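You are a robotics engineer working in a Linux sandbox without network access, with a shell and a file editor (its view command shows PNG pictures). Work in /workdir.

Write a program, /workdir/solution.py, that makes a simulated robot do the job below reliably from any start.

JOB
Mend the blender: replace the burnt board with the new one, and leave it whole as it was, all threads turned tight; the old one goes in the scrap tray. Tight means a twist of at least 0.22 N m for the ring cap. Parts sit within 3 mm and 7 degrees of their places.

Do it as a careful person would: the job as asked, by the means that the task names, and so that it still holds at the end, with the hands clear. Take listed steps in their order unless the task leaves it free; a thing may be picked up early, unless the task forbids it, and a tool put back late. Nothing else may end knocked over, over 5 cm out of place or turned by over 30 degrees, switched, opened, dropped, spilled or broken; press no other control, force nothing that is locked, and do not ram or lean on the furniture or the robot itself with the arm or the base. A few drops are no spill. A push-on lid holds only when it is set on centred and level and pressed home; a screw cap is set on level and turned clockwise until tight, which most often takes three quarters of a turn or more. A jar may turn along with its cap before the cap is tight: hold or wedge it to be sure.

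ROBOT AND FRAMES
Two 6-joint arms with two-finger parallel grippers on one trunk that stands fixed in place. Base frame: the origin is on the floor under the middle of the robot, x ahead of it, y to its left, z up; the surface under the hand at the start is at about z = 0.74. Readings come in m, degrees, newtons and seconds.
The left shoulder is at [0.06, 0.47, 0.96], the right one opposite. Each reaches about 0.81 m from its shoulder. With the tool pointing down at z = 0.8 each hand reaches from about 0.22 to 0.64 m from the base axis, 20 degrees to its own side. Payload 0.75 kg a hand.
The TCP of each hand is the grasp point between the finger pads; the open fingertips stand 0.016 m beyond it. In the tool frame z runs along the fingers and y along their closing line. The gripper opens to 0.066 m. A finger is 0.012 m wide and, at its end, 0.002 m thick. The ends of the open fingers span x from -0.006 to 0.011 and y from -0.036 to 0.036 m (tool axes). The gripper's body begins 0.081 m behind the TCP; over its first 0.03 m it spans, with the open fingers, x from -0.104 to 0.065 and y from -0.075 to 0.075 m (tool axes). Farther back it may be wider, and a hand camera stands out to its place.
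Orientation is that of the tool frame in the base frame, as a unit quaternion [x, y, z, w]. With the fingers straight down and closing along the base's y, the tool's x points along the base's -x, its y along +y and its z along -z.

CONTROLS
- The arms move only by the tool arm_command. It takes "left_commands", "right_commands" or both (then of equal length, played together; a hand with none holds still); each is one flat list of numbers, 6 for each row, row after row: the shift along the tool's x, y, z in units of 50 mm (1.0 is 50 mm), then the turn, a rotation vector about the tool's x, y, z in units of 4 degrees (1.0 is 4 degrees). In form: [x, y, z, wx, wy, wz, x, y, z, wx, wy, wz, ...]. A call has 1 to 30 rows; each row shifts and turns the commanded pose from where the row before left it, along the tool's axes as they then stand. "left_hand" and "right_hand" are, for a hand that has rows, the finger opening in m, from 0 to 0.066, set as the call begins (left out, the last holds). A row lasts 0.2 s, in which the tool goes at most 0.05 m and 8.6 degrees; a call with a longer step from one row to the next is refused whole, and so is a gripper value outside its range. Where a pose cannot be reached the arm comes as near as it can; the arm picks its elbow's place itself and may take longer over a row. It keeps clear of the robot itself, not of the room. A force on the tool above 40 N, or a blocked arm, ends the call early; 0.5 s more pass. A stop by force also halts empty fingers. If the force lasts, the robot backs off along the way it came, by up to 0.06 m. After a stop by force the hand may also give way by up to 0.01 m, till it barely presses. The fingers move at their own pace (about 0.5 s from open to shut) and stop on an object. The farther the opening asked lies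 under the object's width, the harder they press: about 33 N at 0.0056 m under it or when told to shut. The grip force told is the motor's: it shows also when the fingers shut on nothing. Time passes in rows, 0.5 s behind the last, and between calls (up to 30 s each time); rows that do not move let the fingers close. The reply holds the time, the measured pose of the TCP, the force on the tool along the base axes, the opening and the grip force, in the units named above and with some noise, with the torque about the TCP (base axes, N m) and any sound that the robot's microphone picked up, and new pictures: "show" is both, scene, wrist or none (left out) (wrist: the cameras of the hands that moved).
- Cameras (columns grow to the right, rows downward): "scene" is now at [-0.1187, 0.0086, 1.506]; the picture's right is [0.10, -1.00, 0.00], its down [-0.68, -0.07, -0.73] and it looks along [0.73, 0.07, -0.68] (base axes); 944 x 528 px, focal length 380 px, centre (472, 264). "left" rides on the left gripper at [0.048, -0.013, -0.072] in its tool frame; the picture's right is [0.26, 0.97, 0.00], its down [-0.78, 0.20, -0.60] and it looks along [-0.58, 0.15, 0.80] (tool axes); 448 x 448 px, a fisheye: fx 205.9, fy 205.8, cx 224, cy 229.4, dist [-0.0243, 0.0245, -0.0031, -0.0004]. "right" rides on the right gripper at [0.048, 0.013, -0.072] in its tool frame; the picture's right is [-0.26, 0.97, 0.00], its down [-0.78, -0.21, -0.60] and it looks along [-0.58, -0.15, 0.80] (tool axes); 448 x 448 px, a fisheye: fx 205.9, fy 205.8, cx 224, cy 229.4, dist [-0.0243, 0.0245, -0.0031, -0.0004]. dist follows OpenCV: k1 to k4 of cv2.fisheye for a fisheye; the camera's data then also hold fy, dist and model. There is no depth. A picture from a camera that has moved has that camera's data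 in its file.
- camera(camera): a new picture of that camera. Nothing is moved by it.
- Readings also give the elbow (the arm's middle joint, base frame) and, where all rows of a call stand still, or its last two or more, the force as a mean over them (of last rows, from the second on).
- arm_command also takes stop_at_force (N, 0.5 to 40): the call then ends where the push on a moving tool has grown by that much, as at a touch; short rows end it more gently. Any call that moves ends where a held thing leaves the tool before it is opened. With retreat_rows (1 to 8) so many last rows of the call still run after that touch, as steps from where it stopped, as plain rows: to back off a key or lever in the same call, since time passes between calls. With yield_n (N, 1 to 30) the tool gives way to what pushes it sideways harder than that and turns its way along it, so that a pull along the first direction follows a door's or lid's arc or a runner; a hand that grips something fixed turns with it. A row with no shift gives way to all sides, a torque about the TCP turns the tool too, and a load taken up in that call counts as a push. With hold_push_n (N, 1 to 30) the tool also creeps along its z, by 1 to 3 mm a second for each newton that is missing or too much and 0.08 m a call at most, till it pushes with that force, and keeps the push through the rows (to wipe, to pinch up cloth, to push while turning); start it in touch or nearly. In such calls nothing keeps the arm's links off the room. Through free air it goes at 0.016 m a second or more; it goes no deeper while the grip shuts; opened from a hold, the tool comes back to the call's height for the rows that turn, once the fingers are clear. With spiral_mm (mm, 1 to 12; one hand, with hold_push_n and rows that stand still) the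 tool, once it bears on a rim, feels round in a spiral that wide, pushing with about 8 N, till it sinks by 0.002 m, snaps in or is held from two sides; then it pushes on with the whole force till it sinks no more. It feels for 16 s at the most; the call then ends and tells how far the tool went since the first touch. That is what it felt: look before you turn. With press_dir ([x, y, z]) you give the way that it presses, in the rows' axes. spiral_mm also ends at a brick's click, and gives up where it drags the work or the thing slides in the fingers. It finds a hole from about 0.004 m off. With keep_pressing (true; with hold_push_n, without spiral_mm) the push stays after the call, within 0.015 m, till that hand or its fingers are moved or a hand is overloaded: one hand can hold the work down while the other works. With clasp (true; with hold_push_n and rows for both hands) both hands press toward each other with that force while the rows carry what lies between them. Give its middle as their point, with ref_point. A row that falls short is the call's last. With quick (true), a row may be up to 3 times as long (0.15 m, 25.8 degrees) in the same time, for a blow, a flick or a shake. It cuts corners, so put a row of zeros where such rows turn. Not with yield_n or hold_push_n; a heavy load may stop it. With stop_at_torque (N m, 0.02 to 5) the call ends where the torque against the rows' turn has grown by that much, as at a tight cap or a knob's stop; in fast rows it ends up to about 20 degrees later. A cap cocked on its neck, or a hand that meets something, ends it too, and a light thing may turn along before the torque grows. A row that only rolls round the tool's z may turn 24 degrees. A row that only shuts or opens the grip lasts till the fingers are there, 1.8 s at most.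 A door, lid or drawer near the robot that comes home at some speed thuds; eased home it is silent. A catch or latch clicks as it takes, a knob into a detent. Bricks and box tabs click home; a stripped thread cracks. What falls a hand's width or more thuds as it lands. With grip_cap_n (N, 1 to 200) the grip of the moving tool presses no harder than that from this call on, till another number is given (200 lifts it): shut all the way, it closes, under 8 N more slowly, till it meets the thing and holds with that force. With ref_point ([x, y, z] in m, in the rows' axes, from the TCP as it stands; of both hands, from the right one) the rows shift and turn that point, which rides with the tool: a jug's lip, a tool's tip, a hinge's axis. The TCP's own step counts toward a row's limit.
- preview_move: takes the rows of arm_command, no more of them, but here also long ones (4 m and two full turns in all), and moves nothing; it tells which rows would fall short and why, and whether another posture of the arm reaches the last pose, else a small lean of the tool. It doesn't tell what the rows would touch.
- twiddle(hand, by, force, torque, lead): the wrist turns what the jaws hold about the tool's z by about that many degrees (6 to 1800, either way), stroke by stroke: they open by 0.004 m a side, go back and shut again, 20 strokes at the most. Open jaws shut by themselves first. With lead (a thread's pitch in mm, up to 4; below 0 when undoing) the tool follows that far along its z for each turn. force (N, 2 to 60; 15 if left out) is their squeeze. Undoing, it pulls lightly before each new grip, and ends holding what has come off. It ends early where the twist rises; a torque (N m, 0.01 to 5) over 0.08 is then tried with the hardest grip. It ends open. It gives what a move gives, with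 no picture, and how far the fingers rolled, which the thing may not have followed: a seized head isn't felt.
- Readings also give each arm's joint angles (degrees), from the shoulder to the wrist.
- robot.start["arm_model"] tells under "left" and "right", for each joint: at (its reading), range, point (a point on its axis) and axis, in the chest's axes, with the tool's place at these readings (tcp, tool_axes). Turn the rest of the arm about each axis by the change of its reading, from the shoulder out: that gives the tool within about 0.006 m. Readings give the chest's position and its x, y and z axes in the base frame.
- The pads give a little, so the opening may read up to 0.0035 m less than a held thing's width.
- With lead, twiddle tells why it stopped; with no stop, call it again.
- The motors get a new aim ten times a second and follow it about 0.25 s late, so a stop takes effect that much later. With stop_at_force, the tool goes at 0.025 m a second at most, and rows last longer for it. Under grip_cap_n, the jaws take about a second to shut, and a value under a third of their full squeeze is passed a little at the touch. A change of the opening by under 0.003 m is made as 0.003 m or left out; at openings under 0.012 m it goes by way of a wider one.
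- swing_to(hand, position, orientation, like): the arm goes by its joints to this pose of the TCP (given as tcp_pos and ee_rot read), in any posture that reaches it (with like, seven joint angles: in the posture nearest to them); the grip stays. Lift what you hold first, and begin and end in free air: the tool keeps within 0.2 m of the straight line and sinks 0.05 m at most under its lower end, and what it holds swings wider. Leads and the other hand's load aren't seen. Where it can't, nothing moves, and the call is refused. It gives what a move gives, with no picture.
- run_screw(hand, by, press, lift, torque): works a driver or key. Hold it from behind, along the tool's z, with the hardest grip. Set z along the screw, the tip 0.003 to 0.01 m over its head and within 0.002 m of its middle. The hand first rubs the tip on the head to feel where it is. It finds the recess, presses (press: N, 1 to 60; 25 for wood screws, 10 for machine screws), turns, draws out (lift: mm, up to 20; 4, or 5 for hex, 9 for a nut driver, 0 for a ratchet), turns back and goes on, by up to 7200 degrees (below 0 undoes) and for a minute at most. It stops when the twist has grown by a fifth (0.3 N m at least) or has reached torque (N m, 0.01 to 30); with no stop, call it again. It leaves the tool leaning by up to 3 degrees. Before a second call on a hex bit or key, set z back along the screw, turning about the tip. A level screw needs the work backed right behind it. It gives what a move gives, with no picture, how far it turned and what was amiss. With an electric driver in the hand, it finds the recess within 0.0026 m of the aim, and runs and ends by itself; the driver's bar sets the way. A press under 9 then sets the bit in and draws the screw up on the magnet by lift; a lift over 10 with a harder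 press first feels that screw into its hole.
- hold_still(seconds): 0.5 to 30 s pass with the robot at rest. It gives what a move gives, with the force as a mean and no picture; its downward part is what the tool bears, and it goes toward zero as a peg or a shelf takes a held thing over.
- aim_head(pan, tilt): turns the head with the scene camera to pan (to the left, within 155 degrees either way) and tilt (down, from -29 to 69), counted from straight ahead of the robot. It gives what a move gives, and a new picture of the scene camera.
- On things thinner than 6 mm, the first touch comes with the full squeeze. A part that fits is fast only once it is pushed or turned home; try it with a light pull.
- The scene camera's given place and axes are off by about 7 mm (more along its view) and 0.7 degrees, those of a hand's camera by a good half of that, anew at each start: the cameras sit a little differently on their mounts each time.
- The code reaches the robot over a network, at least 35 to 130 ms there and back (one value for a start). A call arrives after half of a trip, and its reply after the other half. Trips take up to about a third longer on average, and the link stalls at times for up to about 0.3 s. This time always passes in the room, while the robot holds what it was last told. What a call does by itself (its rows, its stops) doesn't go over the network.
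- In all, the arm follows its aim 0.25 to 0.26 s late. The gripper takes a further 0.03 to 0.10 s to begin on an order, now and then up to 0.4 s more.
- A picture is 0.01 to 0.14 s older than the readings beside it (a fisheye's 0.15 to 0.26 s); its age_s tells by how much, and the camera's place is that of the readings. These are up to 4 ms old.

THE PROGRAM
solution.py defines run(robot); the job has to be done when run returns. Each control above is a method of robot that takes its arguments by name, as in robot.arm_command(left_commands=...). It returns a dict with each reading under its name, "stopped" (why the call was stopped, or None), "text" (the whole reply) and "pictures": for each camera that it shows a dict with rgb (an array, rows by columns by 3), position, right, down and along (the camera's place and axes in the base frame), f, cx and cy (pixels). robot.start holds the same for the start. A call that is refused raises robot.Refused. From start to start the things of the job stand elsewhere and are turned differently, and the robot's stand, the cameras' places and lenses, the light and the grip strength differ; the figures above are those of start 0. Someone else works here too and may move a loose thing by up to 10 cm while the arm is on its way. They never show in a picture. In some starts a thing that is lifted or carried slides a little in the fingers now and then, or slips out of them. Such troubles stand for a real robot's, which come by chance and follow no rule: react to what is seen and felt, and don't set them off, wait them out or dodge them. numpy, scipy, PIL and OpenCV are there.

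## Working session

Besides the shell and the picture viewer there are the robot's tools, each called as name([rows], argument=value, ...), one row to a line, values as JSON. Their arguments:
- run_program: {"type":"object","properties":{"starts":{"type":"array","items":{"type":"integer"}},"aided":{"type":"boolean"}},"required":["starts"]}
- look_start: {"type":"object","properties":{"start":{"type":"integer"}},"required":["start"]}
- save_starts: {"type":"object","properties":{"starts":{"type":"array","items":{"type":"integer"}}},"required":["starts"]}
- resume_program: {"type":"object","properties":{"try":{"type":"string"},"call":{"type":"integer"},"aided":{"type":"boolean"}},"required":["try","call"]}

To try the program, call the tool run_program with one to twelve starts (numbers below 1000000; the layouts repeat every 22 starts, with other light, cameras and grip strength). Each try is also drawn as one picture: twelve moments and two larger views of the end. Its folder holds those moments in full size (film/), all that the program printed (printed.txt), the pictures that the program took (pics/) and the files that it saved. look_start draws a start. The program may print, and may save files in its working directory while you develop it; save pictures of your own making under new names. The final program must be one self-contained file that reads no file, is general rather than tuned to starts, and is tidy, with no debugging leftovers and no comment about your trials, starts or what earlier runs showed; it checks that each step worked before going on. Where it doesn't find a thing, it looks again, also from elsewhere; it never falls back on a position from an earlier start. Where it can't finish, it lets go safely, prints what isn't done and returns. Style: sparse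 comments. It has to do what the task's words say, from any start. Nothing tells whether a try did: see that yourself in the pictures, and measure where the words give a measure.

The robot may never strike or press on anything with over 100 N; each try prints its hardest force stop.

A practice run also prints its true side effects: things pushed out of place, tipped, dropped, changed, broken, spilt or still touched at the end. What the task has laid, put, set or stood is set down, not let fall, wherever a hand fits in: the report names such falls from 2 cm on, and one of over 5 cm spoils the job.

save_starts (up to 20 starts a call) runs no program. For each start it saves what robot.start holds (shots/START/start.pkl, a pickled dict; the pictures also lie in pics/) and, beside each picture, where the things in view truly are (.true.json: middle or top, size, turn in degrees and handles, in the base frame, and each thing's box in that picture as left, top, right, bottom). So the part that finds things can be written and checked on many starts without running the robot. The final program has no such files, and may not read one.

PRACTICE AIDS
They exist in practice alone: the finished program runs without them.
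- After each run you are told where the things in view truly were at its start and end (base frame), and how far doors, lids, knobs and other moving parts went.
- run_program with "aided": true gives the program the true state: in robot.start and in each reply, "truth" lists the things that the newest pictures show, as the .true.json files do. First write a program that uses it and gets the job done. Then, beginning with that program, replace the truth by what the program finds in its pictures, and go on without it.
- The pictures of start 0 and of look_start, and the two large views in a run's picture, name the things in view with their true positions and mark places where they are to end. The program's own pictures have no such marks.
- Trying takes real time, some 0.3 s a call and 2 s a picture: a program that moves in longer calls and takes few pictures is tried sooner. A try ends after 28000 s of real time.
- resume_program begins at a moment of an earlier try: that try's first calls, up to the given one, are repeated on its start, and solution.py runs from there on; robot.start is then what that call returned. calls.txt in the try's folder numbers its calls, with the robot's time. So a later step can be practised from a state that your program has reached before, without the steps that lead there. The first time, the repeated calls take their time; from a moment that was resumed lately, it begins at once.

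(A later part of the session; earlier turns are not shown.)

```bash
cd /workdir; cat src/10_geom.py src/20_arm.py
```

```text
"""Mends the blender: opens it, swaps the burnt board for the new one and closes it again.

Poses are pairs (position, axes) in the base frame, in metres; angles are degrees unless they are joint angles.
"""
from itertools import combinations, product, takewhile

import cv2
import numpy as np
from scipy.optimize import least_squares
from scipy.spatial import ConvexHull, KDTree
from scipy.spatial.transform import Rotation

EX, EY, EZ = np.eye(3)
FLAT = np.array([1.0, 1.0, 0.0])
DOWN = np.diag([-1.0, 1.0, -1.0])
TABLE = 0.74


class Trouble(Exception):
    """A step could not be done."""


def turn(vector):
    return Rotation.from_rotvec(vector).as_matrix()


def about(axis, degrees):
    return turn(np.asarray(axis) * np.radians(degrees))


def rotvec(R):
    return Rotation.from_matrix(R).as_rotvec()


def norm(v):
    return np.linalg.norm(v, axis=-1)


def unit(v):
    return v / (norm(v)[..., None] + 1e-12)


def bearing(v):
    return np.degrees(np.arctan2(v[1], v[0]))


def heading(degrees):
    return about(EZ, degrees)[:, 0]


def wrap(degrees, period=360):
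    return (degrees + period / 2) % period - period / 2


def at_height(p, z):
    return np.array([p[0], p[1], z])


def leaning(azimuth, lean, roll=0):
    """Tool axes with the fingers leaning from straight down toward the azimuth."""
    return about(EZ, azimuth) @ about(EY, -lean) @ DOWN @ about(EZ, roll)


def between(start, end, step, angle):
    """Poses on the straight way from one pose to another."""
    spin = rotvec(end[1] @ start[1].T)
    n = int(np.ceil(max(norm(end[0] - start[0]) / step, np.degrees(norm(spin)) / angle, 1)))
    return [(start[0] + (end[0] - start[0]) * t, turn(spin * t) @ start[1]) for t in np.arange(1, n + 1) / n]


def lattice(*axes):
    return np.array(list(product(*axes)), float)


def outside(planes, points):
    """How far the points lie outside a convex solid, at the least."""
    return (points @ planes[:, :3].T + planes[:, 3]).max(1)


# Arm kinematics: joint places in the upright zero posture, from the shoulder.
SHOULDER = {"left": np.array([0.06, 0.47, 0.96]), "right": np.array([0.06, -0.47, 0.96])}
HANDED = {"left": -1.0, "right": 1.0}
ELBOW, FOREARM, HAND = np.array([0.0596, 0, 0.3]), 0.3, 0.1997
LINKS = np.array([[0, 0, 0], ELBOW, [0, 0, 0], [0, 0, FOREARM], [0, 0, 0], [0, 0, HAND]])
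LIMITS = np.radians([[-172, -101, 14, -172, -102, -172], [172, 69, 175, 172, 123, 172]])
EASY = np.radians([0, 0, 90, 0, 60, 0])
# Reading minus command while a joint moves in its positive and in its negative sense.
LAG = np.radians([[-0.15, 0.2, 0, -0.15, -0.25, -0.15], [0.15, 2.1, 0.65, 0.15, 0.35, 0.15]])

# Hand geometry in tool axes; a finger has its pad at y = 0.
FINGER = np.vstack([lattice((-0.002, 0.009), (0, 0.002), [0.0165]), lattice((-0.016, 0.018), (0, 0.02), [-0.025]),
                    lattice((-0.028, 0.023), (0, 0.044), (-0.045, -0.081))])
SOLIDS = [np.vstack([lattice((-0.032, 0.032), (-0.075, 0.075), (-0.081, -0.125)), lattice([0.045], [0], (-0.081, -0.125))]),
          lattice((-0.108, -0.03), (-0.028, 0.028), (-0.081, -0.15)), lattice((0.03, 0.066), (-0.03, 0.03), (-0.062, -0.1)),
          lattice((-0.04, 0.04), (-0.04, 0.04), (-0.125, -0.23))]
FINGER_PLANES, *SOLID_PLANES = [ConvexHull(corners).equations for corners in [FINGER] + SOLIDS]
PAD, OPEN = np.array([0.0036, 0, 0.0115]), 0.066


def fingers(width):
    return [(FINGER + EY * width / 2) * [1, side, 1] for side in (1, -1)]


def chain(side, q):
    """Tool position, tool axes, joint places and joint axes at the joint angles q."""
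    p, R, places, axes = SHOULDER[side], np.eye(3), [], []
    for i, (angle, link) in enumerate(zip(q, LINKS)):
        c, s = np.cos(angle), np.sin(angle)
        places.append(p)
        if i in (0, 3, 5):
            s *= HANDED[side]
            axes.append(R[:, 2] * HANDED[side])
            R = R @ [[c, -s, 0], [s, c, 0], [0, 0, 1]]
        else:
            axes.append(R[:, 1])
            R = R @ [[c, 0, s], [0, 1, 0], [-s, 0, c]]
        p = p + R @ link
    return p, R, np.array(places), np.array(axes)


def inverse(side, p, R):
    """The two sets of joint angles for a tool pose; none if it is out of reach."""
    wrist = p - HAND * R[:, 2] - SHOULDER[side]
    upper, skew = norm(ELBOW), np.arctan2(ELBOW[0], ELBOW[2])
    cosine = (wrist @ wrist - upper**2 - FOREARM**2) / (2 * upper * FOREARM)
    if abs(cosine) > 1:
        return np.zeros((0, 6))
    bend, pan = np.arccos(cosine), np.arctan2(wrist[1], wrist[0])
    rise = np.arctan2(norm(wrist[:2]), wrist[2]) - skew
    rise -= np.arctan2(FOREARM * np.sin(bend), upper + FOREARM * np.cos(bend))
    M = (turn(EZ * pan) @ turn(EY * (rise + bend + skew))).T @ R
    a, b, c = np.arctan2(M[1, 2], M[0, 2]), np.arccos(np.clip(M[2, 2], -1, 1)), np.arctan2(M[2, 1], -M[2, 0])
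    s = HANDED[side]
    return np.array([[s * pan, rise, bend + skew, s * a, b, s * c],
                     [s * pan, rise, bend + skew, s * a + np.pi, -b, s * c + np.pi]])


class Arm:
    """One arm, moved in calibrated coordinates with its joint friction made up for."""

    def __init__(self, robot, readings, side):
        self.robot, self.readings, self.side = robot, readings, side
        self.offset, self.shift = np.zeros(6), np.zeros(3)
        self.lag, self.sense = LAG.copy(), np.zeros(6)
        self.command = self.joints()
        self.heard = ""
        p, R = self.pose()
        lens = readings["pictures"][side]
        self.eye = (lens["position"] - p) @ R, R.T @ np.array([lens["right"], lens["down"], lens["along"]]).T

    def read(self, name):
        return self.readings[f"{self.side}_{name}"]

    def joints(self):
        q = np.radians(np.delete(self.read("joint angles"), 2))
        p, _, places, axes = chain(self.side, q)
        J = np.cross(axes, p - places)
        return q + J @ np.linalg.solve(J.T @ J + 0.03 * np.eye(3), self.read("tcp_pos") - p)

    def pose(self, q=None):
        p, R, _, _ = chain(self.side, (self.joints() if q is None else q) + self.offset)
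        return p + self.shift, R

    def outward(self, p):
        return bearing(p - self.shift - SHOULDER[self.side])

    def solve(self, p, R, near=EASY):
        options = wrap(inverse(self.side, p - self.shift, R) - self.offset, 2 * np.pi)
        options = options[((options > LIMITS[0]) & (options < LIMITS[1])).all(1)]
        return options[abs(options - near).sum(1).argmin()] if len(options) else None

    def reaches(self, p, R):
        """Whether the pose is in reach with some room to spare at every joint."""
        q = self.solve(p, R)
        return q is not None and (np.minimum(q - LIMITS[0], LIMITS[1] - q) > np.radians([5, 3, 12, 8, 5, 8])).all()

    def clearance(self, q, obstacles, width, load=None):
        """Least distance of hand, load and forearm from the obstacles (points with radii), and of the hand from the table."""
        p, R, places, _ = chain(self.side, q + self.offset)
        local = (obstacles[:, :3] - p - self.shift) @ R
        gaps = [outside(FINGER_PLANES, np.c_[local[:, 0], abs(local[:, 1]) - width / 2, local[:, 2]])]
        gaps += [outside(planes, local) for planes in SOLID_PLANES + ([] if load is None else [load.equations])]
        along, seen = unit(places[4] - places[2]), obstacles[:, :3] - self.shift - places[2]
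        gaps.append(norm(seen - np.clip(seen @ along, 0, FOREARM)[:, None] * along) - 0.04)
        above = p[2] + self.shift[2] + (np.vstack(SOLIDS) @ R[2]).min() - TABLE - 0.008
        return np.min(gaps - obstacles[:, 3], initial=above)

    def bulk(self):
        """Points with radii that cover the hand and forearm."""
        p, R, places, _ = chain(self.side, self.joints() + self.offset)
        hand = np.vstack([lattice((-0.08, -0.03, 0.035), [0], [-0.11]), lattice([0], (-0.045, 0.045), (-0.1, -0.055, -0.01))])
        points = np.vstack([hand @ R.T + p, np.linspace(p - 0.14 * R[:, 2], places[4], 3), np.linspace(*places[[4, 2]], 7)])
        return np.c_[points + self.shift, np.full(len(points), 0.04)]

    def rows(self, a, b):
        """The rows from one joint command to another, each with the command at its end."""
        (p, R), (p1, R1) = chain(self.side, a)[:2], chain(self.side, b)[:2]
        row = np.r_[R.T @ (p1 - p) / 0.05, np.degrees(rotvec(R.T @ R1)) / 4]
        if norm(row[:3]) < 0.8 and norm(row[3:]) < 2.1 and abs(b - a).max() < 0.15:
            return [(row, b)]
        return self.rows(a, (a + b) / 2) + self.rows((a + b) / 2, b)

    def send(self, commands, still=2, **options):
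        """Plays joint commands as rows of tool motion."""
        stops = [self.command, *commands]
        stops += stops[-1:] * still
        rows = [row for a, b in zip(stops, stops[1:]) for row in self.rows(a, b)]
        for i in range(0, len(rows), 30):
            part, ends = zip(*rows[i:i + 30])
            reply = self.robot.arm_command(**{f"{self.side}_commands": np.ravel(part).tolist()}, **options)
            self.readings.update(reply)
            self.heard += "".join(line for line in reply["text"].splitlines() if line.startswith("heard"))
            self.command = self.joints() if reply["stopped"] else ends[-1]
            if reply["stopped"]:
                raise Trouble(f"the {self.side} arm stopped: {reply['stopped']}")

    def plan(self, poses):
        path = [self.joints()]
        for p, R in poses:
            q = self.solve(p, R, path[-1])
            if q is None or abs(q - path[-1]).max() > 1.5:
                raise Trouble(f"the {self.side} arm cannot reach {p.round(3)}")
            path.append(q)
        return path[1:]

    def track(self, path, **options):
        """Follows joint angles, leading each joint by its friction."""
        at, command, commands = self.joints(), self.command, []
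        sense = np.zeros(6)
        for q in path:
            moving = np.sign(q - at) * (abs(q - at) > 6e-4)
            lead = np.where(moving > 0, self.lag[0], self.lag[1])
            if (moving * (moving - sense)).any():
                commands.append(np.where(moving != 0, at - 0.85 * lead - 0.15 * self.lag.mean(0), command))
            at, sense = np.where(moving != 0, q, at), np.where(moving != 0, moving, sense)
            command = np.where(moving != 0, q - lead, command)
            commands.append(command)
        self.sense = sense
        self.send(commands, **options)

    def line(self, p, R, step=0.02, **options):
        """Goes straight to a pose; returns by how much the tool stays off it."""
        self.track(self.plan(between(self.pose(), (p, R), step, 5)), **options)
        return self.pose()[0] - p

    def settle(self, p, R, within=0.0008, tries=5, step=0.02):
        """Goes to a pose through free air and corrects what is left, learning the friction."""
        for _ in range(tries):
            error = self.line(p, R, step)
            lag = self.joints() - self.command
            for row, sense in enumerate((1, -1)):
                self.lag[row] += 0.7 * (self.sense == sense) * (lag - self.lag[row])
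            self.lag = np.clip(np.sort(self.lag, axis=0), LAG - 0.02, LAG + 0.02)
            if norm(error) < within:
                break

    def relax(self, **options):
        """Puts the command where no joint creeps."""
        self.send([self.joints() - self.lag.mean(0)], **options)

    def swing(self, q):
        """Goes to the joint angles by the robot's own planning, after which the command is known exactly."""
        p, R = chain(self.side, q)[:2]
        like = np.insert(np.degrees(q), 2, 0).tolist()
        self.readings.update(self.robot.swing_to(
            hand=self.side, position=p.tolist(), orientation=Rotation.from_matrix(R).as_quat().tolist(), like=like))
        self.command = q

    def ascent(self, q):
        """Postures that take the hand straight up as far as it goes, and from there back over the shoulder."""
        while True:
            yield q
            p, R = self.pose(q)
            wrist = p - self.shift - HAND * R[:, 2] - SHOULDER[self.side]
            spare = np.sqrt(max(0.603**2 - (wrist[2] + 0.03)**2, 0)) - norm(wrist[:2])
            higher = self.solve(p + EZ * 0.03 + unit(wrist * FLAT) * min(spare, 0), R, q)
            if higher is None or abs(higher - q).max() > 0.6 or p[2] > 1.05:
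                break
            q = higher
        yield from np.linspace(q, np.r_[q[0], np.radians([-20, 95]), q[3:]], 9)[1:]

    def route(self, goal, obstacles, load):
        """Joint angles that lead to the goal clear of the obstacles, as low as may be."""
        start, width = self.joints(), self.read("grip_width")
        tips = np.vstack(fingers(width) + ([] if load is None else [load.points]))

        def room(q):
            p, R = self.pose(q)
            return min(self.clearance(q, obstacles, width, load), p[2] + (tips @ R[2]).min() - TABLE)

        def clear(q):
            return room(q) >= min(0.025, *[gap - 0.003 + 0.15 * norm(self.pose(q)[0] - p) for gap, p in ends])

        def crossing(a, b):
            """The wrist passes its stretched posture by the pitch joint alone."""
            near = min(a, b, key=lambda q: abs(q[4]))
            return [a] + [np.r_[near[:4], 0.2 * np.sign(q[4]), near[5]] for q in (a, b) if a[4] * b[4] < 0] + [b]

        ends = [(room(q), self.pose(q)[0]) for q in (start, goal)]
        up, down = [list(takewhile(lambda q: room(q) > min(gap - 0.004, 0.008), self.ascent(q)))
                    for q, (gap, _) in zip((start, goal), ends)]
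        for i, j in sorted(product(range(len(up)), range(len(down))), key=lambda pair: sum(pair) + 0.1 * max(pair)):
            stops = crossing(up[i], down[j])
            steps = np.vstack([np.linspace(a, b, int(abs(b - a).max() / 0.04) + 2) for a, b in zip(stops, stops[1:])])
            if all(clear(q) for k in range(8) for q in steps[k::8]):
                return up[1:i] + stops + down[:j][::-1]
        raise Trouble(f"the {self.side} arm finds no way to {ends[1][1].round(3)}")

    def travel(self, p, R, obstacles, load=None):
        goal = self.solve(p, R)
        if goal is None:
            raise Trouble(f"the {self.side} arm cannot reach {p.round(3)}")
        self.send([q - self.lag.mean(0) for q in self.route(goal, obstacles, load)])
        if abs(self.joints() - goal).max() > 0.2:
            self.swing(goal - self.lag.mean(0))

    def grip(self, width, force=200):
        self.send([], still=3, grip_cap_n=force, **{f"{self.side}_hand": float(width)})
        return self.read("grip_width")

    def look(self):
        self.relax(show="wrist")
        return Shot(self.readings["pictures"][self.side], self)
```

```bash
cd /workdir; cat src/30_sight.py src/35_things.py src/40_calib.py
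```

```text
class Shot:
    """A picture; one from a hand camera follows that arm's calibration."""

    def __init__(self, picture, arm=None):
        self.lens, self.arm = picture, arm
        self.image = picture["rgb"].astype(np.float32)
        self.mask = np.ones(self.image.shape[:2], np.uint8)
        if arm:
            self.q, self.width = arm.joints(), arm.read("grip_width")
            self.cover_hand()

    def cover_hand(self):
        v, u = np.indices(self.mask.shape)
        self.mask = np.uint8((np.hypot(u - self.lens["cx"], v - self.lens["cy"]) < 220) & (v < 400))
        for corners in fingers(self.width):
            corners = np.maximum(corners, [-1, -1, -0.06])
            points = np.vstack([np.linspace(a, b, 6) for a, b in combinations(corners, 2)])
            uv = self.pixels((points - self.arm.eye[0]) @ self.arm.eye[1])
            cv2.fillConvexPoly(self.mask, cv2.convexHull(np.int32(uv.round())), 0)
        self.mask = cv2.erode(self.mask, np.ones((5, 5)))

    def camera(self):
        if not self.arm:
            return np.array(self.lens["position"]), np.array([self.lens[k] for k in ("right", "down", "along")]).T
        p, R = self.arm.pose(self.q)
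        return p + R @ self.arm.eye[0], R @ self.arm.eye[1]

    def bend(self, angle):
        return angle * np.polyval(np.r_[self.lens["dist"][::-1], 1], angle**2) if self.arm else np.tan(angle)

    def pixels(self, local):
        off = np.hypot(local[..., 0], local[..., 1]) + 1e-12
        scale = self.lens["f"] * self.bend(np.minimum(np.arctan2(off, local[..., 2]), 1.5)) / off
        return local[..., :2] * scale[..., None] + [self.lens["cx"], self.lens["cy"]]

    def rays(self, uv):
        flat, angles = (uv - [self.lens["cx"], self.lens["cy"]]) / self.lens["f"], np.linspace(0, 1.4, 500)
        angle = np.interp(norm(flat), self.bend(angles), angles)
        return np.c_[unit(flat) * np.sin(angle)[:, None], np.cos(angle)]

    def project(self, points):
        c, C = self.camera()
        return self.pixels((points - c) @ C)

    def sample(self, uv, image=None):
        return cv2.remap(self.image if image is None else image, np.float32(uv), None, cv2.INTER_LINEAR)

    def shows(self, uv):
        return self.sample(uv.reshape(len(uv), -1, 2), self.mask).reshape(uv.shape[:-1]) > 0


# Colour weights. An outline's rows hold a point, its tangent and the colour that rises toward the tangent's left.
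LIGHT, PALE = np.array([0.33, 0.34, 0.33]), np.array([0.5, -1, 0.5])
BLUE, RED, GOLD = np.array([-0.5, -0.5, 1]), np.array([1, -0.5, -0.5]), np.array([1, -0.4, -0.6])


def edge(a, b, colour, count):
    a, b = np.array(a, float), np.array(b, float)
    points = a + (b - a) * ((np.arange(count) + 0.5) / count)[:, None]
    return np.hstack([points, np.tile(np.r_[unit(b - a), colour], (count, 1))])


def oblong(x, y, z, colour, spacing, centre=(0, 0), corner=0.002):
    sides = []
    for s in (1, -1):
        for a, b in (([x / 2, corner - y / 2], [x / 2, y / 2 - corner]), ([x / 2 - corner, y / 2], [corner - x / 2, y / 2])):
            a, b = np.r_[np.multiply(a, s) + centre, z], np.r_[np.multiply(b, s) + centre, z]
            sides.append(edge(a, b, colour, max(1, round(norm(b - a) / spacing))))
    return np.vstack(sides)


def circle(radius, z, colour, count):
    a = np.linspace(0, 2 * np.pi, count, endpoint=False)
    return np.c_[radius * np.cos(a), radius * np.sin(a), z + 0 * a, -np.sin(a), np.cos(a), 0 * a, np.tile(colour, (count, 1))]


def placed(outline, p, R):
    return np.hstack([outline[:, :3] @ R.T + p, outline[:, 3:6] @ R.T, outline[:, 6:]])


def trace(project, outline):
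    """Where an outline lies in a picture, and the normals there."""
    uv = project(outline[:, :3])
    tangent = unit(project(outline[:, :3] + 1e-4 * outline[:, 3:6]) - uv)
    return uv, tangent[:, ::-1] * [1, -1]


def nearest_edges(shot, uv, normal, colour, reach):
    """The picture's edges of the right colour sense near the given points, and their strengths."""
    steps = np.arange(-reach - 1.5, reach + 1.6, 0.5)
    line = uv[:, None] + steps[:, None] * normal[:, None]
    profile = sum(shot.sample(line + k * normal[:, None, ::-1] * [1, -1]) for k in (-1, 0, 1)) / 3
    profile = np.einsum("ijk,ik->ij", profile, colour)
    slope, steps = profile[:, 3:] - profile[:, :-3], steps[:-3] + 0.75
    before, middle, after = slope[:, :-2], slope[:, 1:-1], slope[:, 2:]
    worth = ((middle > before) & (middle >= after)) * middle.clip(0)**0.5 * np.exp(-(steps[1:-1] / reach)**2)
    best = np.arange(len(uv)), worth.argmax(1)
    a, b, c = before[best], middle[best], after[best]
    offset = steps[1:-1][best[1]] + 0.25 * (a - c) / np.minimum(a - 2 * b + c, -1e-6)
    return uv + offset.clip(-reach - 1, reach + 1)[:, None] * normal, b * (worth.max(1) > 0)


def search(outline, shots, centre, span, yaws=(0,), step=0.002, count=1):
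    """The best places for an upright outline within the span around a point: (score, position, axes)."""
    n, pad = np.int32(np.broadcast_to(span, 2) / step), int(norm(outline[:, :2]).max() / step) + 2
    grid = np.stack(np.meshgrid(*[np.arange(-k - pad, k + pad + 1) * step for k in n], [0], indexing="ij"), -1)[:, :, 0]
    kinds, kind = np.unique(outline[:, [2, 6, 7, 8]].round(4), axis=0, return_inverse=True)
    fields = []
    for height, *colour in kinds:
        total, views = 0, 0.5
        for shot in shots:
            uv = shot.project(grid + centre + EZ * height)
            flat = cv2.GaussianBlur(shot.sample(uv, cv2.blur(shot.image @ np.float32(colour), (2, 2))), (0, 0), 1)
            slope, shown = np.dstack(np.gradient(flat)), shot.shows(uv)[..., None]
            total, views = total + shown * slope / (norm(slope)[..., None] + 3), views + shown
        fields.append(np.float32(total / views))
    scores = np.zeros((len(yaws), *(2 * n + 1)), np.float32)
    for score, yaw in zip(scores, yaws):
        for row, k in zip(placed(outline, 0, about(EZ, yaw)), kind.ravel()):
            i, j = np.int32((row[:2] / step).round()) + pad
            part = fields[k][i:i + score.shape[0], j:j + score.shape[1]]
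            score += part[..., 1] * np.float32(row[3]) - part[..., 0] * np.float32(row[4])
    best, found = scores.max(0) / len(outline), []
    for _ in range(count):
        i, j = np.unravel_index(best.argmax(), best.shape)
        found.append((best[i, j], grid[i + pad, j + pad] + centre, about(EZ, yaws[scores[:, i, j].argmax()])))
        best[max(i - pad, 0):i + pad, max(j - pad, 0):j + pad] = -1
    return found


def refine(outline, shots, p, R, spread, reaches=(5, 3, 2, 2)):
    """Fits an outline's pose, loose by the spread (m and degrees, its own axes); also tells how much of it was seen."""
    spread, x = np.r_[spread[:3], np.radians(spread[3:]), 0.3] + 1e-6, np.zeros(7)

    def pose(x):
        return p + R @ x[:3], R @ turn(x[3:6])

    def misfit(x):
        points = placed(outline, *pose(x))[:, :3]
        gaps = [((shot.project(points[good]) - uv[good]) * normal[good]).sum(1) for shot, uv, normal, good in seen]
        return np.concatenate(gaps) + x[6]

    for reach in reaches:
        seen, shown = [], 0
        for shot in shots:
            uv, normal = trace(shot.project, placed(outline, *pose(x)))
            found, strength = nearest_edges(shot, uv, normal, outline[:, 6:], reach)
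            seen.append((shot, found, normal, shot.shows(uv) & (strength > 4)))
            shown += shot.shows(uv).sum()
        for _ in range(3):
            gaps = misfit(x)
            J = np.array([misfit(x + d) - gaps for d in np.diag(spread * 1e-3)]) * 1e3
            weight = 1 / (1 + (gaps / (0.3 * reach))**2)
            x = x - spread * np.linalg.solve((J * weight) @ J.T + np.eye(7), (J * weight) @ gaps + x / spread)
    return (abs(misfit(x)) < 1).sum() / max(shown, 0.6 * len(outline)), *pose(x)


# Outlines of the things. Boards have x toward the contacts and z out of the bare back; round parts count from their top.
GREEN = np.array([-0.3, 0.8, -0.6])
BOARD_EDGES = oblong(0.052, 0.03, 0, GREEN, 0.004)
BOARD_FAR = np.vstack([BOARD_EDGES, oblong(0.008, 0.025, 0, GOLD, 0.0016, (0.0212, 0), 0.001)])
BOARD = np.vstack([BOARD_EDGES] + [oblong(0.008, 0.003, 0, GOLD, 0.003, (0.0212, y), 0.001)
                                   for y in 0.0044 * np.arange(-2.5, 3)])
BLOCK_FAR = oblong(0.044, 0.07, 0, LIGHT + PALE, 0.005, corner=0.004)
BLOCK = np.vstack([BLOCK_FAR, oblong(0.002, 0.0306, 0, -LIGHT, 0.002, corner=0.0007)])
TRAY = oblong(0.124, 0.165, 0, RED, 0.008, corner=0.005)
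NEST = np.vstack([oblong(0.067, 0.075, 0, BLUE, 0.006, corner=0.004), oblong(0.067, 0.107, -0.0195, PALE + LIGHT / 2, 0.006)])
KNOB = np.vstack([circle(0.0156, 0, -LIGHT, 32), circle(0.0182, 0, PALE + LIGHT / 2, 24)])
RING = np.vstack([circle(0.025, 0, PALE + LIGHT / 3, 48), circle(0.004, 0, -LIGHT, 8)])
SHELL = np.vstack([circle(0.0245, 0, PALE, 40), circle(0.0213, 0, -LIGHT, 32)])
# Heights of the tops of the things where they belong.
BLOCK_TOP, TRAY_TOP, NEST_TOP, SHELL_TOP, RING_TOP, KNOB_TOP = 0.757, 0.775, 0.7655, 0.941, 0.953, 0.967
WHOLE = np.vstack([NEST, placed(KNOB, EZ * (KNOB_TOP - NEST_TOP), np.eye(3)),
                   placed(RING[:48:2], EZ * (RING_TOP - NEST_TOP), np.eye(3))])
SPIGOT_TOP, SLOT_TOP = 0.872, 0.884
SPIGOT = np.vstack([circle(0.028, -0.006, PALE + LIGHT / 2, 40), oblong(0.006, 0.036, 0.006, -LIGHT, 0.003, (-0.0068, 0), 0.001)])
BURNT = oblong(0.052, 0.03, -0.002, PALE - LIGHT, 0.004)
UPRIGHT = np.array([-EZ, EY, EX]).T


def box(x, y, z):
    return lattice(*[np.linspace(a, b, int((b - a) / 0.009) + 2) for a, b in ((-x / 2, x / 2), (-y / 2, y / 2), z)])


def drum(radius, z):
    return np.vstack([circle(radius, h, LIGHT, 14)[:, :3] for h in np.linspace(*z, int((z[1] - z[0]) / 0.012) + 2)])


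def hand(p, R, grasp):
    """The tool pose for a thing's pose and a grasp: the pads' middle and the tool's axes, in the thing's axes."""
    return p + R @ (grasp[0] - grasp[1] @ PAD), R @ grasp[1]


class Thing:
    """A thing's outlines from near and far, its bulk, its height when it lies on the table, and where it is."""

    def __init__(self, name, outline, rough, solid, rest, period=0):
        self.name, self.outline, self.rough, self.solid, self.rest = name, outline, rough, solid, rest
        self.yaws = np.arange(-period / 2, period / 2, 6) if period else [0]
        self.p, self.R, self.arm, self.grasp, self.width, self.seated = None, np.eye(3), None, None, 0, False

    def points(self):
        return np.c_[self.solid @ self.R.T + self.p, np.full(len(self.solid), 0.003)]

    def follow(self):
        """Takes the pose from the hand that holds it."""
        p, R = self.arm.pose()
        self.R = R @ self.grasp[1].T
        self.p = p + R @ PAD - self.R @ self.grasp[0]

    def attach(self, arm):
        p, R = arm.pose()
        self.arm, self.grasp = arm, ((p + R @ PAD - self.p) @ self.R, self.R.T @ R)

    def load(self):
        return ConvexHull((self.solid - self.grasp[0]) @ self.grasp[1] + PAD)
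def finger_outline(width):
    """The edges of the fingertips that a hand camera sees, in tool axes."""
    a, b, dark = np.array([0.0086, width / 2, 0.0163]), np.array([-0.0013, width / 2, 0.0163]), [0.5, -1, 0]
    inner, outer, c = np.array([-0.345, 0.093, -1]), np.array([0.203, 0.436, -1]), a + EY * 0.0016
    one = np.vstack([edge(a - EX * 0.0012, b + EX * 0.0012, dark, 6), edge(b + inner * 0.002, b + inner * 0.03, dark, 9),
                     edge(c + outer * 0.022, c + outer * 0.002, dark, 9)])
    return np.vstack([one, one * [1, -1, 1, -1, 1, -1, 1, 1, 1]])


def find_fingers(arm, shots):
    """Shifts the hand camera to where the fingers appear as they do in the pictures."""
    shifts = lattice(*[np.arange(-0.014, 0.0141, step) for step in (0.001, 0.001, 0.002)])
    score = np.zeros(len(shifts))
    for shot in shots[:8]:
        outline = finger_outline(shot.width)
        _, normal = trace(lambda P: shot.pixels((P - arm.eye[0]) @ arm.eye[1]), outline)
        uv = shot.pixels((outline[:, :3] - arm.eye[0] - shifts[:, None]) @ arm.eye[1])
        dark = cv2.GaussianBlur(shot.image @ np.float32(outline[0, 6:]), (0, 0), 1.2)
        score += np.tanh((shot.sample(uv + 2 * normal, dark) - shot.sample(uv - 2 * normal, dark)) / 20).mean(1)
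    arm.eye = arm.eye[0] + shifts[score.argmax()], arm.eye[1]
    for shot in shots:
        shot.cover_hand()


def matched_rays(shots):
    """Features seen in two pictures: the pictures' numbers and the rays in camera axes."""
    sift, found, pairs, rays = cv2.SIFT_create(contrastThreshold=0.012, nOctaveLayers=4), [], [], []
    for shot in shots:
        keys, marks = sift.detectAndCompute(cv2.cvtColor(shot.lens["rgb"], cv2.COLOR_RGB2GRAY), shot.mask)
        found.append((np.array([key.pt for key in keys]) - 0.25, np.sqrt(marks / marks.sum(1, keepdims=True))))
    for i, j in combinations(range(len(shots)), 2):
        alike = found[i][1] @ found[j][1].T
        other, (second, best) = alike.argmax(1), np.partition(alike, -2, axis=1)[:, -2:].T
        good = (alike.argmax(0)[other] == np.arange(len(other))) & (1 - best < 0.6 * (1 - second))
        good &= norm(found[i][0] - found[j][0][other]) > 6
        if good.sum() >= 6:
            pairs += [(i, j)] * good.sum()
            rays.append(np.stack([shots[i].rays(found[i][0][good]), shots[j].rays(found[j][0][other[good]])], 1))
    if len(pairs) < 200:
        raise Trouble("the hand camera sees too little to calibrate the arm")
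    return np.array(pairs), np.vstack(rays)


def calibrate(arm, shots):
    """Fits joint offsets and camera mount so that the pictures agree; returns points seen in them."""
    find_fingers(arm, shots)
    pairs, rays = matched_rays(shots)
    outlines = [finger_outline(shot.width) for shot in shots]
    eye, spread = arm.eye, np.r_[0.012, 0.012, 0.07, 0.07, 0.07, [0.003] * 3, [0.008] * 3, 0.3, 0.01]

    def crossings():
        """By how many pixels matched rays miss each other, where they meet, and whether that is well defined."""
        c, C = map(np.array, zip(*[shot.camera() for shot in shots]))
        c, w = c[pairs], np.einsum("nkij,nkj->nki", C[pairs], rays)
        across, normal = np.cross((c[:, 1] - c[:, 0])[:, None], w), np.cross(w[:, 0], w[:, 1])
        depth = (across[:, ::-1] * normal[:, None]).sum(2) / norm(normal)[:, None]**2
        return ((across[:, 0] * w[:, 1]).sum(1) / norm(norm(across)) * shots[0].lens["f"],
                (c + w * depth[..., None]).mean(1), (norm(normal) > 0.25) & (depth.min(1) > 0.05) & (depth.max(1) < 0.6))

    def in_hand(points):
        return shots[0].pixels((points - arm.eye[0]) @ arm.eye[1])

    def misfit(x):
        arm.offset[1:], arm.eye, arm.shift[2] = x[:5], (eye[0] + x[5:8], turn(x[8:11]) @ eye[1]), x[12]
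        gaps, cloud, _ = crossings()
        return np.r_[gaps, (cloud[on_table, 2] - TABLE) / 0.003, ((in_hand(points) - seen) * normals).sum(1) + x[11],
                     0.5 * x / spread]

    x, on_table = np.r_[arm.offset[1:], np.zeros(7), arm.shift[2]], []
    for scale, band in ((6, 0), (2, 0.025), (1, 0.008), (0.6, 0.005), (0.5, 0)):
        rows = []
        for shot, outline in zip(shots, outlines):
            uv, normal = trace(in_hand, outline)
            uv, strength = nearest_edges(shot, uv, normal, outline[:, 6:], min(scale + 1.5, 4))
            rows.append(np.hstack([outline[:, :3], uv, normal])[strength > 8])
        points, seen, normals = np.hsplit(np.vstack(rows), [3, 5])
        x = least_squares(misfit, x, loss="cauchy", f_scale=scale, x_scale=spread, max_nfev=25).x
        agree = abs(misfit(x)[:len(pairs)]) < 3 * scale
        pairs, rays = pairs[agree], rays[agree]
        _, cloud, sure = crossings()
        on_table = np.flatnonzero(sure & (abs(cloud[:, 2] - TABLE) < band))
        on_table = on_table[np.unique((cloud[on_table, :2] / 0.025).round(), axis=0, return_index=True)[1]]
    if len(pairs) < 250:
        raise Trouble(f"the {arm.side} arm could not be calibrated")
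    return cloud[sure]
```

```bash
cd /workdir; cat src/50_bench.py
```

```text
def tour(arm, count=14):
    """Varied poses that look down on the arm's side of the table from above all things."""
    for k in range(count):
        a, b, c, d, e = (k * np.sqrt([2, 3, 5, 7, 11]) + 0.5) % 1
        azimuth = HANDED[arm.side] * (55 * a - 5)
        sight = leaning(azimuth + 360 * c, 28 * d)[:, 2]
        R = about(sight, 240 * e - 120) @ turn(np.cross(-EZ, sight)) @ leaning(azimuth, 20 * b - 15)
        yield at_height(SHOULDER[arm.side] + heading(azimuth) * (0.3 + 0.25 * b), 1.05 + 0.04 * d), R


def raised(pose, height):
    return pose[0] + EZ * height, pose[1]


CELL = 0.01
CELLS = np.stack(np.meshgrid(np.arange(0.1, 0.8, CELL), np.arange(-0.5, 0.8, CELL), [TABLE], indexing="ij"), -1)[:, :, 0]
CEILING = lattice(np.arange(0.25, 0.9, 0.03), np.arange(-0.6, 0.7, 0.03), [0.98], [0])


def bare_table(shots, near):
    """The cells that most pictures show in the colour that the table has around the given place."""
    uv = [shot.project(CELLS) for shot in shots]
    shown = np.array([shot.shows(u) for shot, u in zip(shots, uv)])
    hue = np.diff(np.log([shot.sample(u, cv2.blur(shot.image, (3, 3))) + 5 for shot, u in zip(shots, uv)]), axis=-1)
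    usual = np.median(hue[shown & (norm((CELLS - near)[..., :2]) < 0.25)], axis=0)
    return (shown & (norm(hue - usual) < 0.22)).sum(0) >= np.maximum(3, 0.4 * shown.sum(0))


class Bench:
    """The two arms and what is known of the things; looking, picking up and putting down."""

    def __init__(self, robot):
        readings = dict(robot.start)
        self.left, self.right = self.arms = [Arm(robot, readings, side) for side in ("left", "right")]
        board = box(0.052, 0.03, (-0.01, 0))
        self.nest = Thing("blender", WHOLE, WHOLE, np.vstack([box(0.067, 0.075, (-0.008, 0)), box(0.067, 0.107, (-0.02, -0.019))]), NEST_TOP, 180)
        self.body = Thing("body", SPIGOT, SPIGOT, np.vstack([drum(0.028, (-0.1, 0)), box(0.006, 0.036, (0, 0.012)) - EX * 0.007,
                                                             box(0.005, 0.005, (0, 0.091))]), SPIGOT_TOP, 360)
        self.knob = Thing("knob", KNOB, KNOB, drum(0.019, (-0.013, 0)), TABLE + 0.013)
        self.ring = Thing("ring cap", RING, RING, drum(0.0255, (-0.012, 0)), TABLE + 0.012)
        self.shell = Thing("shell", SHELL, SHELL, drum(0.027, (-0.075, 0)), TABLE + 0.075)
        self.board = Thing("new board", BOARD, BOARD_FAR, board, TABLE + 0.008, 360)
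        self.burnt = Thing("burnt board", BURNT, BURNT, board, TABLE, 180)
        self.block = Thing("board block", BLOCK, BLOCK_FAR, box(0.044, 0.07, (-0.008, 0)), BLOCK_TOP, 180)
        self.tray = Thing("scrap tray", TRAY, TRAY, TRAY[:, :3] * 0.97, TRAY_TOP, 180)
        self.things = [self.nest, self.body, self.knob, self.ring, self.shell, self.board, self.burnt, self.block, self.tray]
        self.cloud, self.room, self.overview = CEILING, np.zeros(CELLS.shape[:2]), {}

    def home(self, arm):
        azimuth = -HANDED[arm.side] * 15
        return at_height(SHOULDER[arm.side] + heading(azimuth) * 0.28, 1.08), leaning(azimuth, 0)

    def obstacles(self, ignored=None):
        return np.vstack([self.cloud] + [t.points() for t in self.things if t.p is not None and not t.arm and t is not ignored])

    def surroundings(self, arm):
        return np.vstack([self.obstacles()] + [other.bulk() for other in self.arms if other is not arm])

    def travel(self, arm, pose):
        load = next((t.load() for t in self.things if t.arm is arm), None)
        arm.travel(*pose, self.surroundings(arm), load)

    def retire(self, arm):
        self.travel(arm, self.home(arm))

    def fits(self, arm, poses, width, obstacles, margin=0.0):
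        return all(arm.reaches(*pose) for pose in poses) and all(
            arm.clearance(arm.solve(*pose), obstacles, width) > margin for pose in poses)

    def look_around(self, arm):
        shots, obstacles = [], np.vstack([self.surroundings(arm), CEILING])
        for k, pose in enumerate(tour(arm)):
            if self.fits(arm, [pose], OPEN, obstacles, 0.025):
                self.travel(arm, pose)
                arm.grip((OPEN, 0.03)[k % 2])
                shots.append(arm.look())
        self.retire(arm)
        self.overview[arm.side] = shots
        return shots

    def candidates(self, thing, arms, count=3):
        """The likeliest places of a thing on the table, each with the arm that saw it there."""
        found = [(*place, arm) for arm in arms for place in search(
            thing.rough, self.overview[arm.side], np.array([0.47, 0.12, thing.rest]), (0.3, 0.56), thing.yaws[::2], count=count)]
        return sorted(found, key=lambda place: -place[0])

    def survey(self):
        """Calibrates both arms, puts them in one frame, and finds the things and the free table."""
        clouds, bare = [], False
        for arm in self.arms:
            arm.swing(arm.solve(*self.home(arm)))
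        for arm in self.arms:
            cloud = calibrate(arm, self.look_around(arm))
            _, p, R, _ = self.candidates(self.nest, [arm], 1)[0]
            support, p, R = refine(WHOLE, self.overview[arm.side], p, R, [0.005, 0.005, 0.005, 0.3, 0.3, 8])
            if support < 0.3:
                raise Trouble("the blender is not to be seen")
            if arm is self.left:
                self.nest.p, self.nest.R = at_height(p, NEST_TOP), about(EZ, bearing(R[:, 0]))
            arm.shift += self.nest.p - p
            clouds.append(cloud + self.nest.p - p)
            bare = bare | bare_table(self.overview[arm.side], self.nest.p)
        self.room = cv2.distanceTransform(np.pad(np.uint8(bare), 1), cv2.DIST_L2, 5)[1:-1, 1:-1] * CELL
        for part, top in ((self.body, SPIGOT_TOP), (self.shell, SHELL_TOP), (self.ring, RING_TOP), (self.knob, KNOB_TOP)):
            part.p, part.R, part.seated = at_height(self.nest.p, top), self.nest.R, True
        for thing, arm in ((self.block, self.left), (self.tray, self.right)):
            _, thing.p, thing.R, _ = self.candidates(thing, [arm], 1)[0]
        cloud = np.vstack(clouds)
        cloud = cloud[(cloud[:, 2] > TABLE + 0.025) & (cloud[:, 0] > 0.25)]
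        known = np.vstack([thing.points()[:, :3] for thing in self.things if thing.p is not None])
        cloud = cloud[(KDTree(known).query(cloud)[0] > 0.03) & (KDTree(cloud).query(cloud, 5)[0][:, -1] < 0.025)]
        self.cloud = np.c_[cloud, np.full(len(cloud), 0.015)]

    def vantages(self, arm, thing):
        """Two poses from which the hand camera looks steeply down on a thing from near, and from different sides."""
        obstacles, azimuth, options = self.surroundings(arm), arm.outward(thing.p), []
        screens = obstacles[norm(obstacles[:, :3] - thing.p) > 0.04]
        for back, lean, swing, roll in product((0.07, 0.11, 0.16, 0.24), (0, 15, 30, 45), (0, 45, -45), (0, 60, -60, 130, -130)):
            R = leaning(azimuth + swing, lean, roll)
            p = thing.p - R @ [0.005, 0, back]
            sight = p + R @ arm.eye[0] - thing.p
            cost = np.degrees(np.arccos(unit(sight)[2])) + 200 * back + 0.03 * abs(roll - swing) + 0.1 * lean
            options.append((cost, (p, R), sight))
        chosen = []
        for _, pose, sight in sorted(options, key=lambda option: option[0]):
            if all(unit(sight) @ unit(other) < 0.92 for _, other in chosen) and self.fits(arm, [pose], OPEN, obstacles, 0.015):
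                seen = screens[:, :3] - thing.p
                if norm(seen - np.clip(seen @ sight / (sight @ sight), 0, 1)[:, None] * sight).min() > 0.015:
                    chosen.append((pose, sight))
                    if len(chosen) == 2:
                        return [pose for pose, _ in chosen]
        return []

    def inspect(self, arm, thing, span=0.02):
        """Measures a thing's pose from near; tells whether it is there."""
        shots = []
        for pose in self.vantages(arm, thing):
            self.travel(arm, pose)
            if not shots:
                arm.grip(OPEN)
            shots.append(arm.look())
        if not shots:
            return False
        _, p, R = search(thing.rough, shots, thing.p, span, thing.yaws, 0.001)[0]
        tilt = 6 if thing is self.board else 0.5
        R = R if len(thing.yaws) > 1 else thing.R
        support, p, R = refine(thing.outline, shots, p, R, [0.003, 0.003, 0.004, tilt, tilt, 5 * (len(thing.yaws) > 1)], (8, 5, 3, 2, 2))
        if support > 0.5:
            thing.p, thing.R = p, R
        return support > 0.5

    def nearer(self, thing):
        return sorted(self.arms, key=lambda arm: norm(thing.p - SHOULDER[arm.side]) - 0.05 * (arm is self.left))

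    def find(self, thing, arm=None):
        """Finds a thing that lies on the table: where it was, else by looking around anew."""
        def there():
            viewer = arm or self.nearer(thing)[0]
            for other in self.arms:
                if other is not viewer:
                    self.retire(other)
            return self.inspect(viewer, thing)

        if thing.p is not None and there():
            return
        for attempt in range(thing.p is not None, 3):
            for viewer in self.arms * (attempt > 0):
                self.retire(viewer)
            for viewer in self.arms * (attempt > 0):
                self.look_around(viewer)
            for _, thing.p, thing.R, _ in self.candidates(thing, self.arms)[:4]:
                if there():
                    return
        thing.p = None
        raise Trouble(f"the {thing.name} is not to be found")

    def glance(self, shot, thing, spread):
        """Corrects a thing's pose by one picture."""
        support, p, R = refine(thing.outline, [shot], thing.p, thing.R, spread, (8, 5, 3, 2, 2))
        if support < 0.45:
            raise Trouble(f"the {thing.name} is not where it was")
        thing.p, thing.R = p, R

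    def check_hold(self, thing, shot=None):
        """Makes sure that a thing is still in the fingers, and measures how it sits there."""
        arm = thing.arm
        shot = shot or arm.look()
        if arm.read("grip_width") < thing.width - 0.004:
            thing.follow()
            thing.arm = None
            raise Trouble(f"the {thing.name} has left the fingers")
        (point, axes), (p, R) = thing.grasp, arm.pose()
        outline, fits = placed(thing.outline, -point @ axes, axes.T), []
        for x, z, pitch in product((0, 0.004, -0.004), (0, 0.005), (0, 12, -12)):
            fits.append(refine(outline, [shot], p + R @ (PAD + [x, 0, z]), R @ about(EY, pitch), [0.002, 0.001, 0.001, 0.5, 3, 0.5]))
            if fits[0][0] > 0.7:
                break
        support, p, R = max(fits, key=lambda fit: fit[0])
        if support > 0.4:
            thing.R = R @ axes.T
            thing.p = p - thing.R @ point
            thing.attach(arm)

    def take(self, arm, thing, grasp, width, rise=0.035):
        """Comes down on a thing from above, aiming by the hand camera, and grips it."""
        self.travel(arm, raised(hand(thing.p, thing.R, grasp), rise))
        arm.grip(min(width + 0.018, OPEN))
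        arm.settle(*raised(hand(thing.p, thing.R, grasp), rise), 0.002)
        self.glance(arm.look(), thing, [0.002, 0.002, 0.0007, 0.5, 0.5, 2 * (len(thing.yaws) > 1)])
        self.close_on(arm, thing, grasp, width, rise)

    def close_on(self, arm, thing, grasp, width, rise):
        pose = hand(thing.p, thing.R, grasp)
        arm.settle(*raised(pose, rise - 0.008), 0.0015)
        for height in (0.008, 0.003):
            if arm.line(*raised(pose, height), 0.006)[2] > 0.004:
                raise Trouble(f"the fingers do not get down beside the {thing.name}")
        arm.settle(*pose, tries=3)
        arm.relax()
        thing.width = arm.grip(0)
        if abs(thing.width - width + 0.001) > 0.004:
            raise Trouble(f"the fingers have not got the {thing.name}")
        arm.relax()
        thing.attach(arm)

    def lift(self, thing, height, step=0.008):
        return thing.arm.line(*raised(thing.arm.pose(), height), step)[2]

    def let_go(self, thing, rise=0.035):
        arm = thing.arm
        arm.relax()
        thing.follow()
        thing.arm = None
        arm.grip(min(thing.width + 0.016, OPEN))
        arm.line(*raised(arm.pose(), rise), 0.008)

    def resting(self, p, R, grasp, floor=TABLE):
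        """The tool pose that sets a thing down, as low as the fingertips allow."""
        p, R = hand(p, R, grasp)
        return raised((p, R), max(0, floor + 0.001 - p[2] - (FINGER @ R[2]).min()))

    def put(self, thing, p, R, floor=TABLE):
        arm = thing.arm
        self.travel(arm, raised(self.resting(p, R, thing.grasp, floor), 0.04))
        self.check_hold(thing)
        pose = self.resting(p, R, thing.grasp, floor)
        arm.settle(*raised(pose, 0.008), 0.0015)
        arm.line(*raised(pose, -0.0015), 0.003)
        self.let_go(thing)
        thing.p, thing.R = at_height(thing.p, p[2]), R

    def spots(self, near, room, ignored=None):
        """Free places on the table, the nearest first."""
        cells = CELLS[::3, ::3][self.room[::3, ::3] > 0.055]
        taken = np.vstack([t.points()[:, :2] for t in self.things if t.p is not None and not t.arm and t is not ignored])
        cells = cells[KDTree(taken).query(cells[:, :2])[0] > room]
        return cells[norm((cells - near)[:, :2]).argsort()]
```

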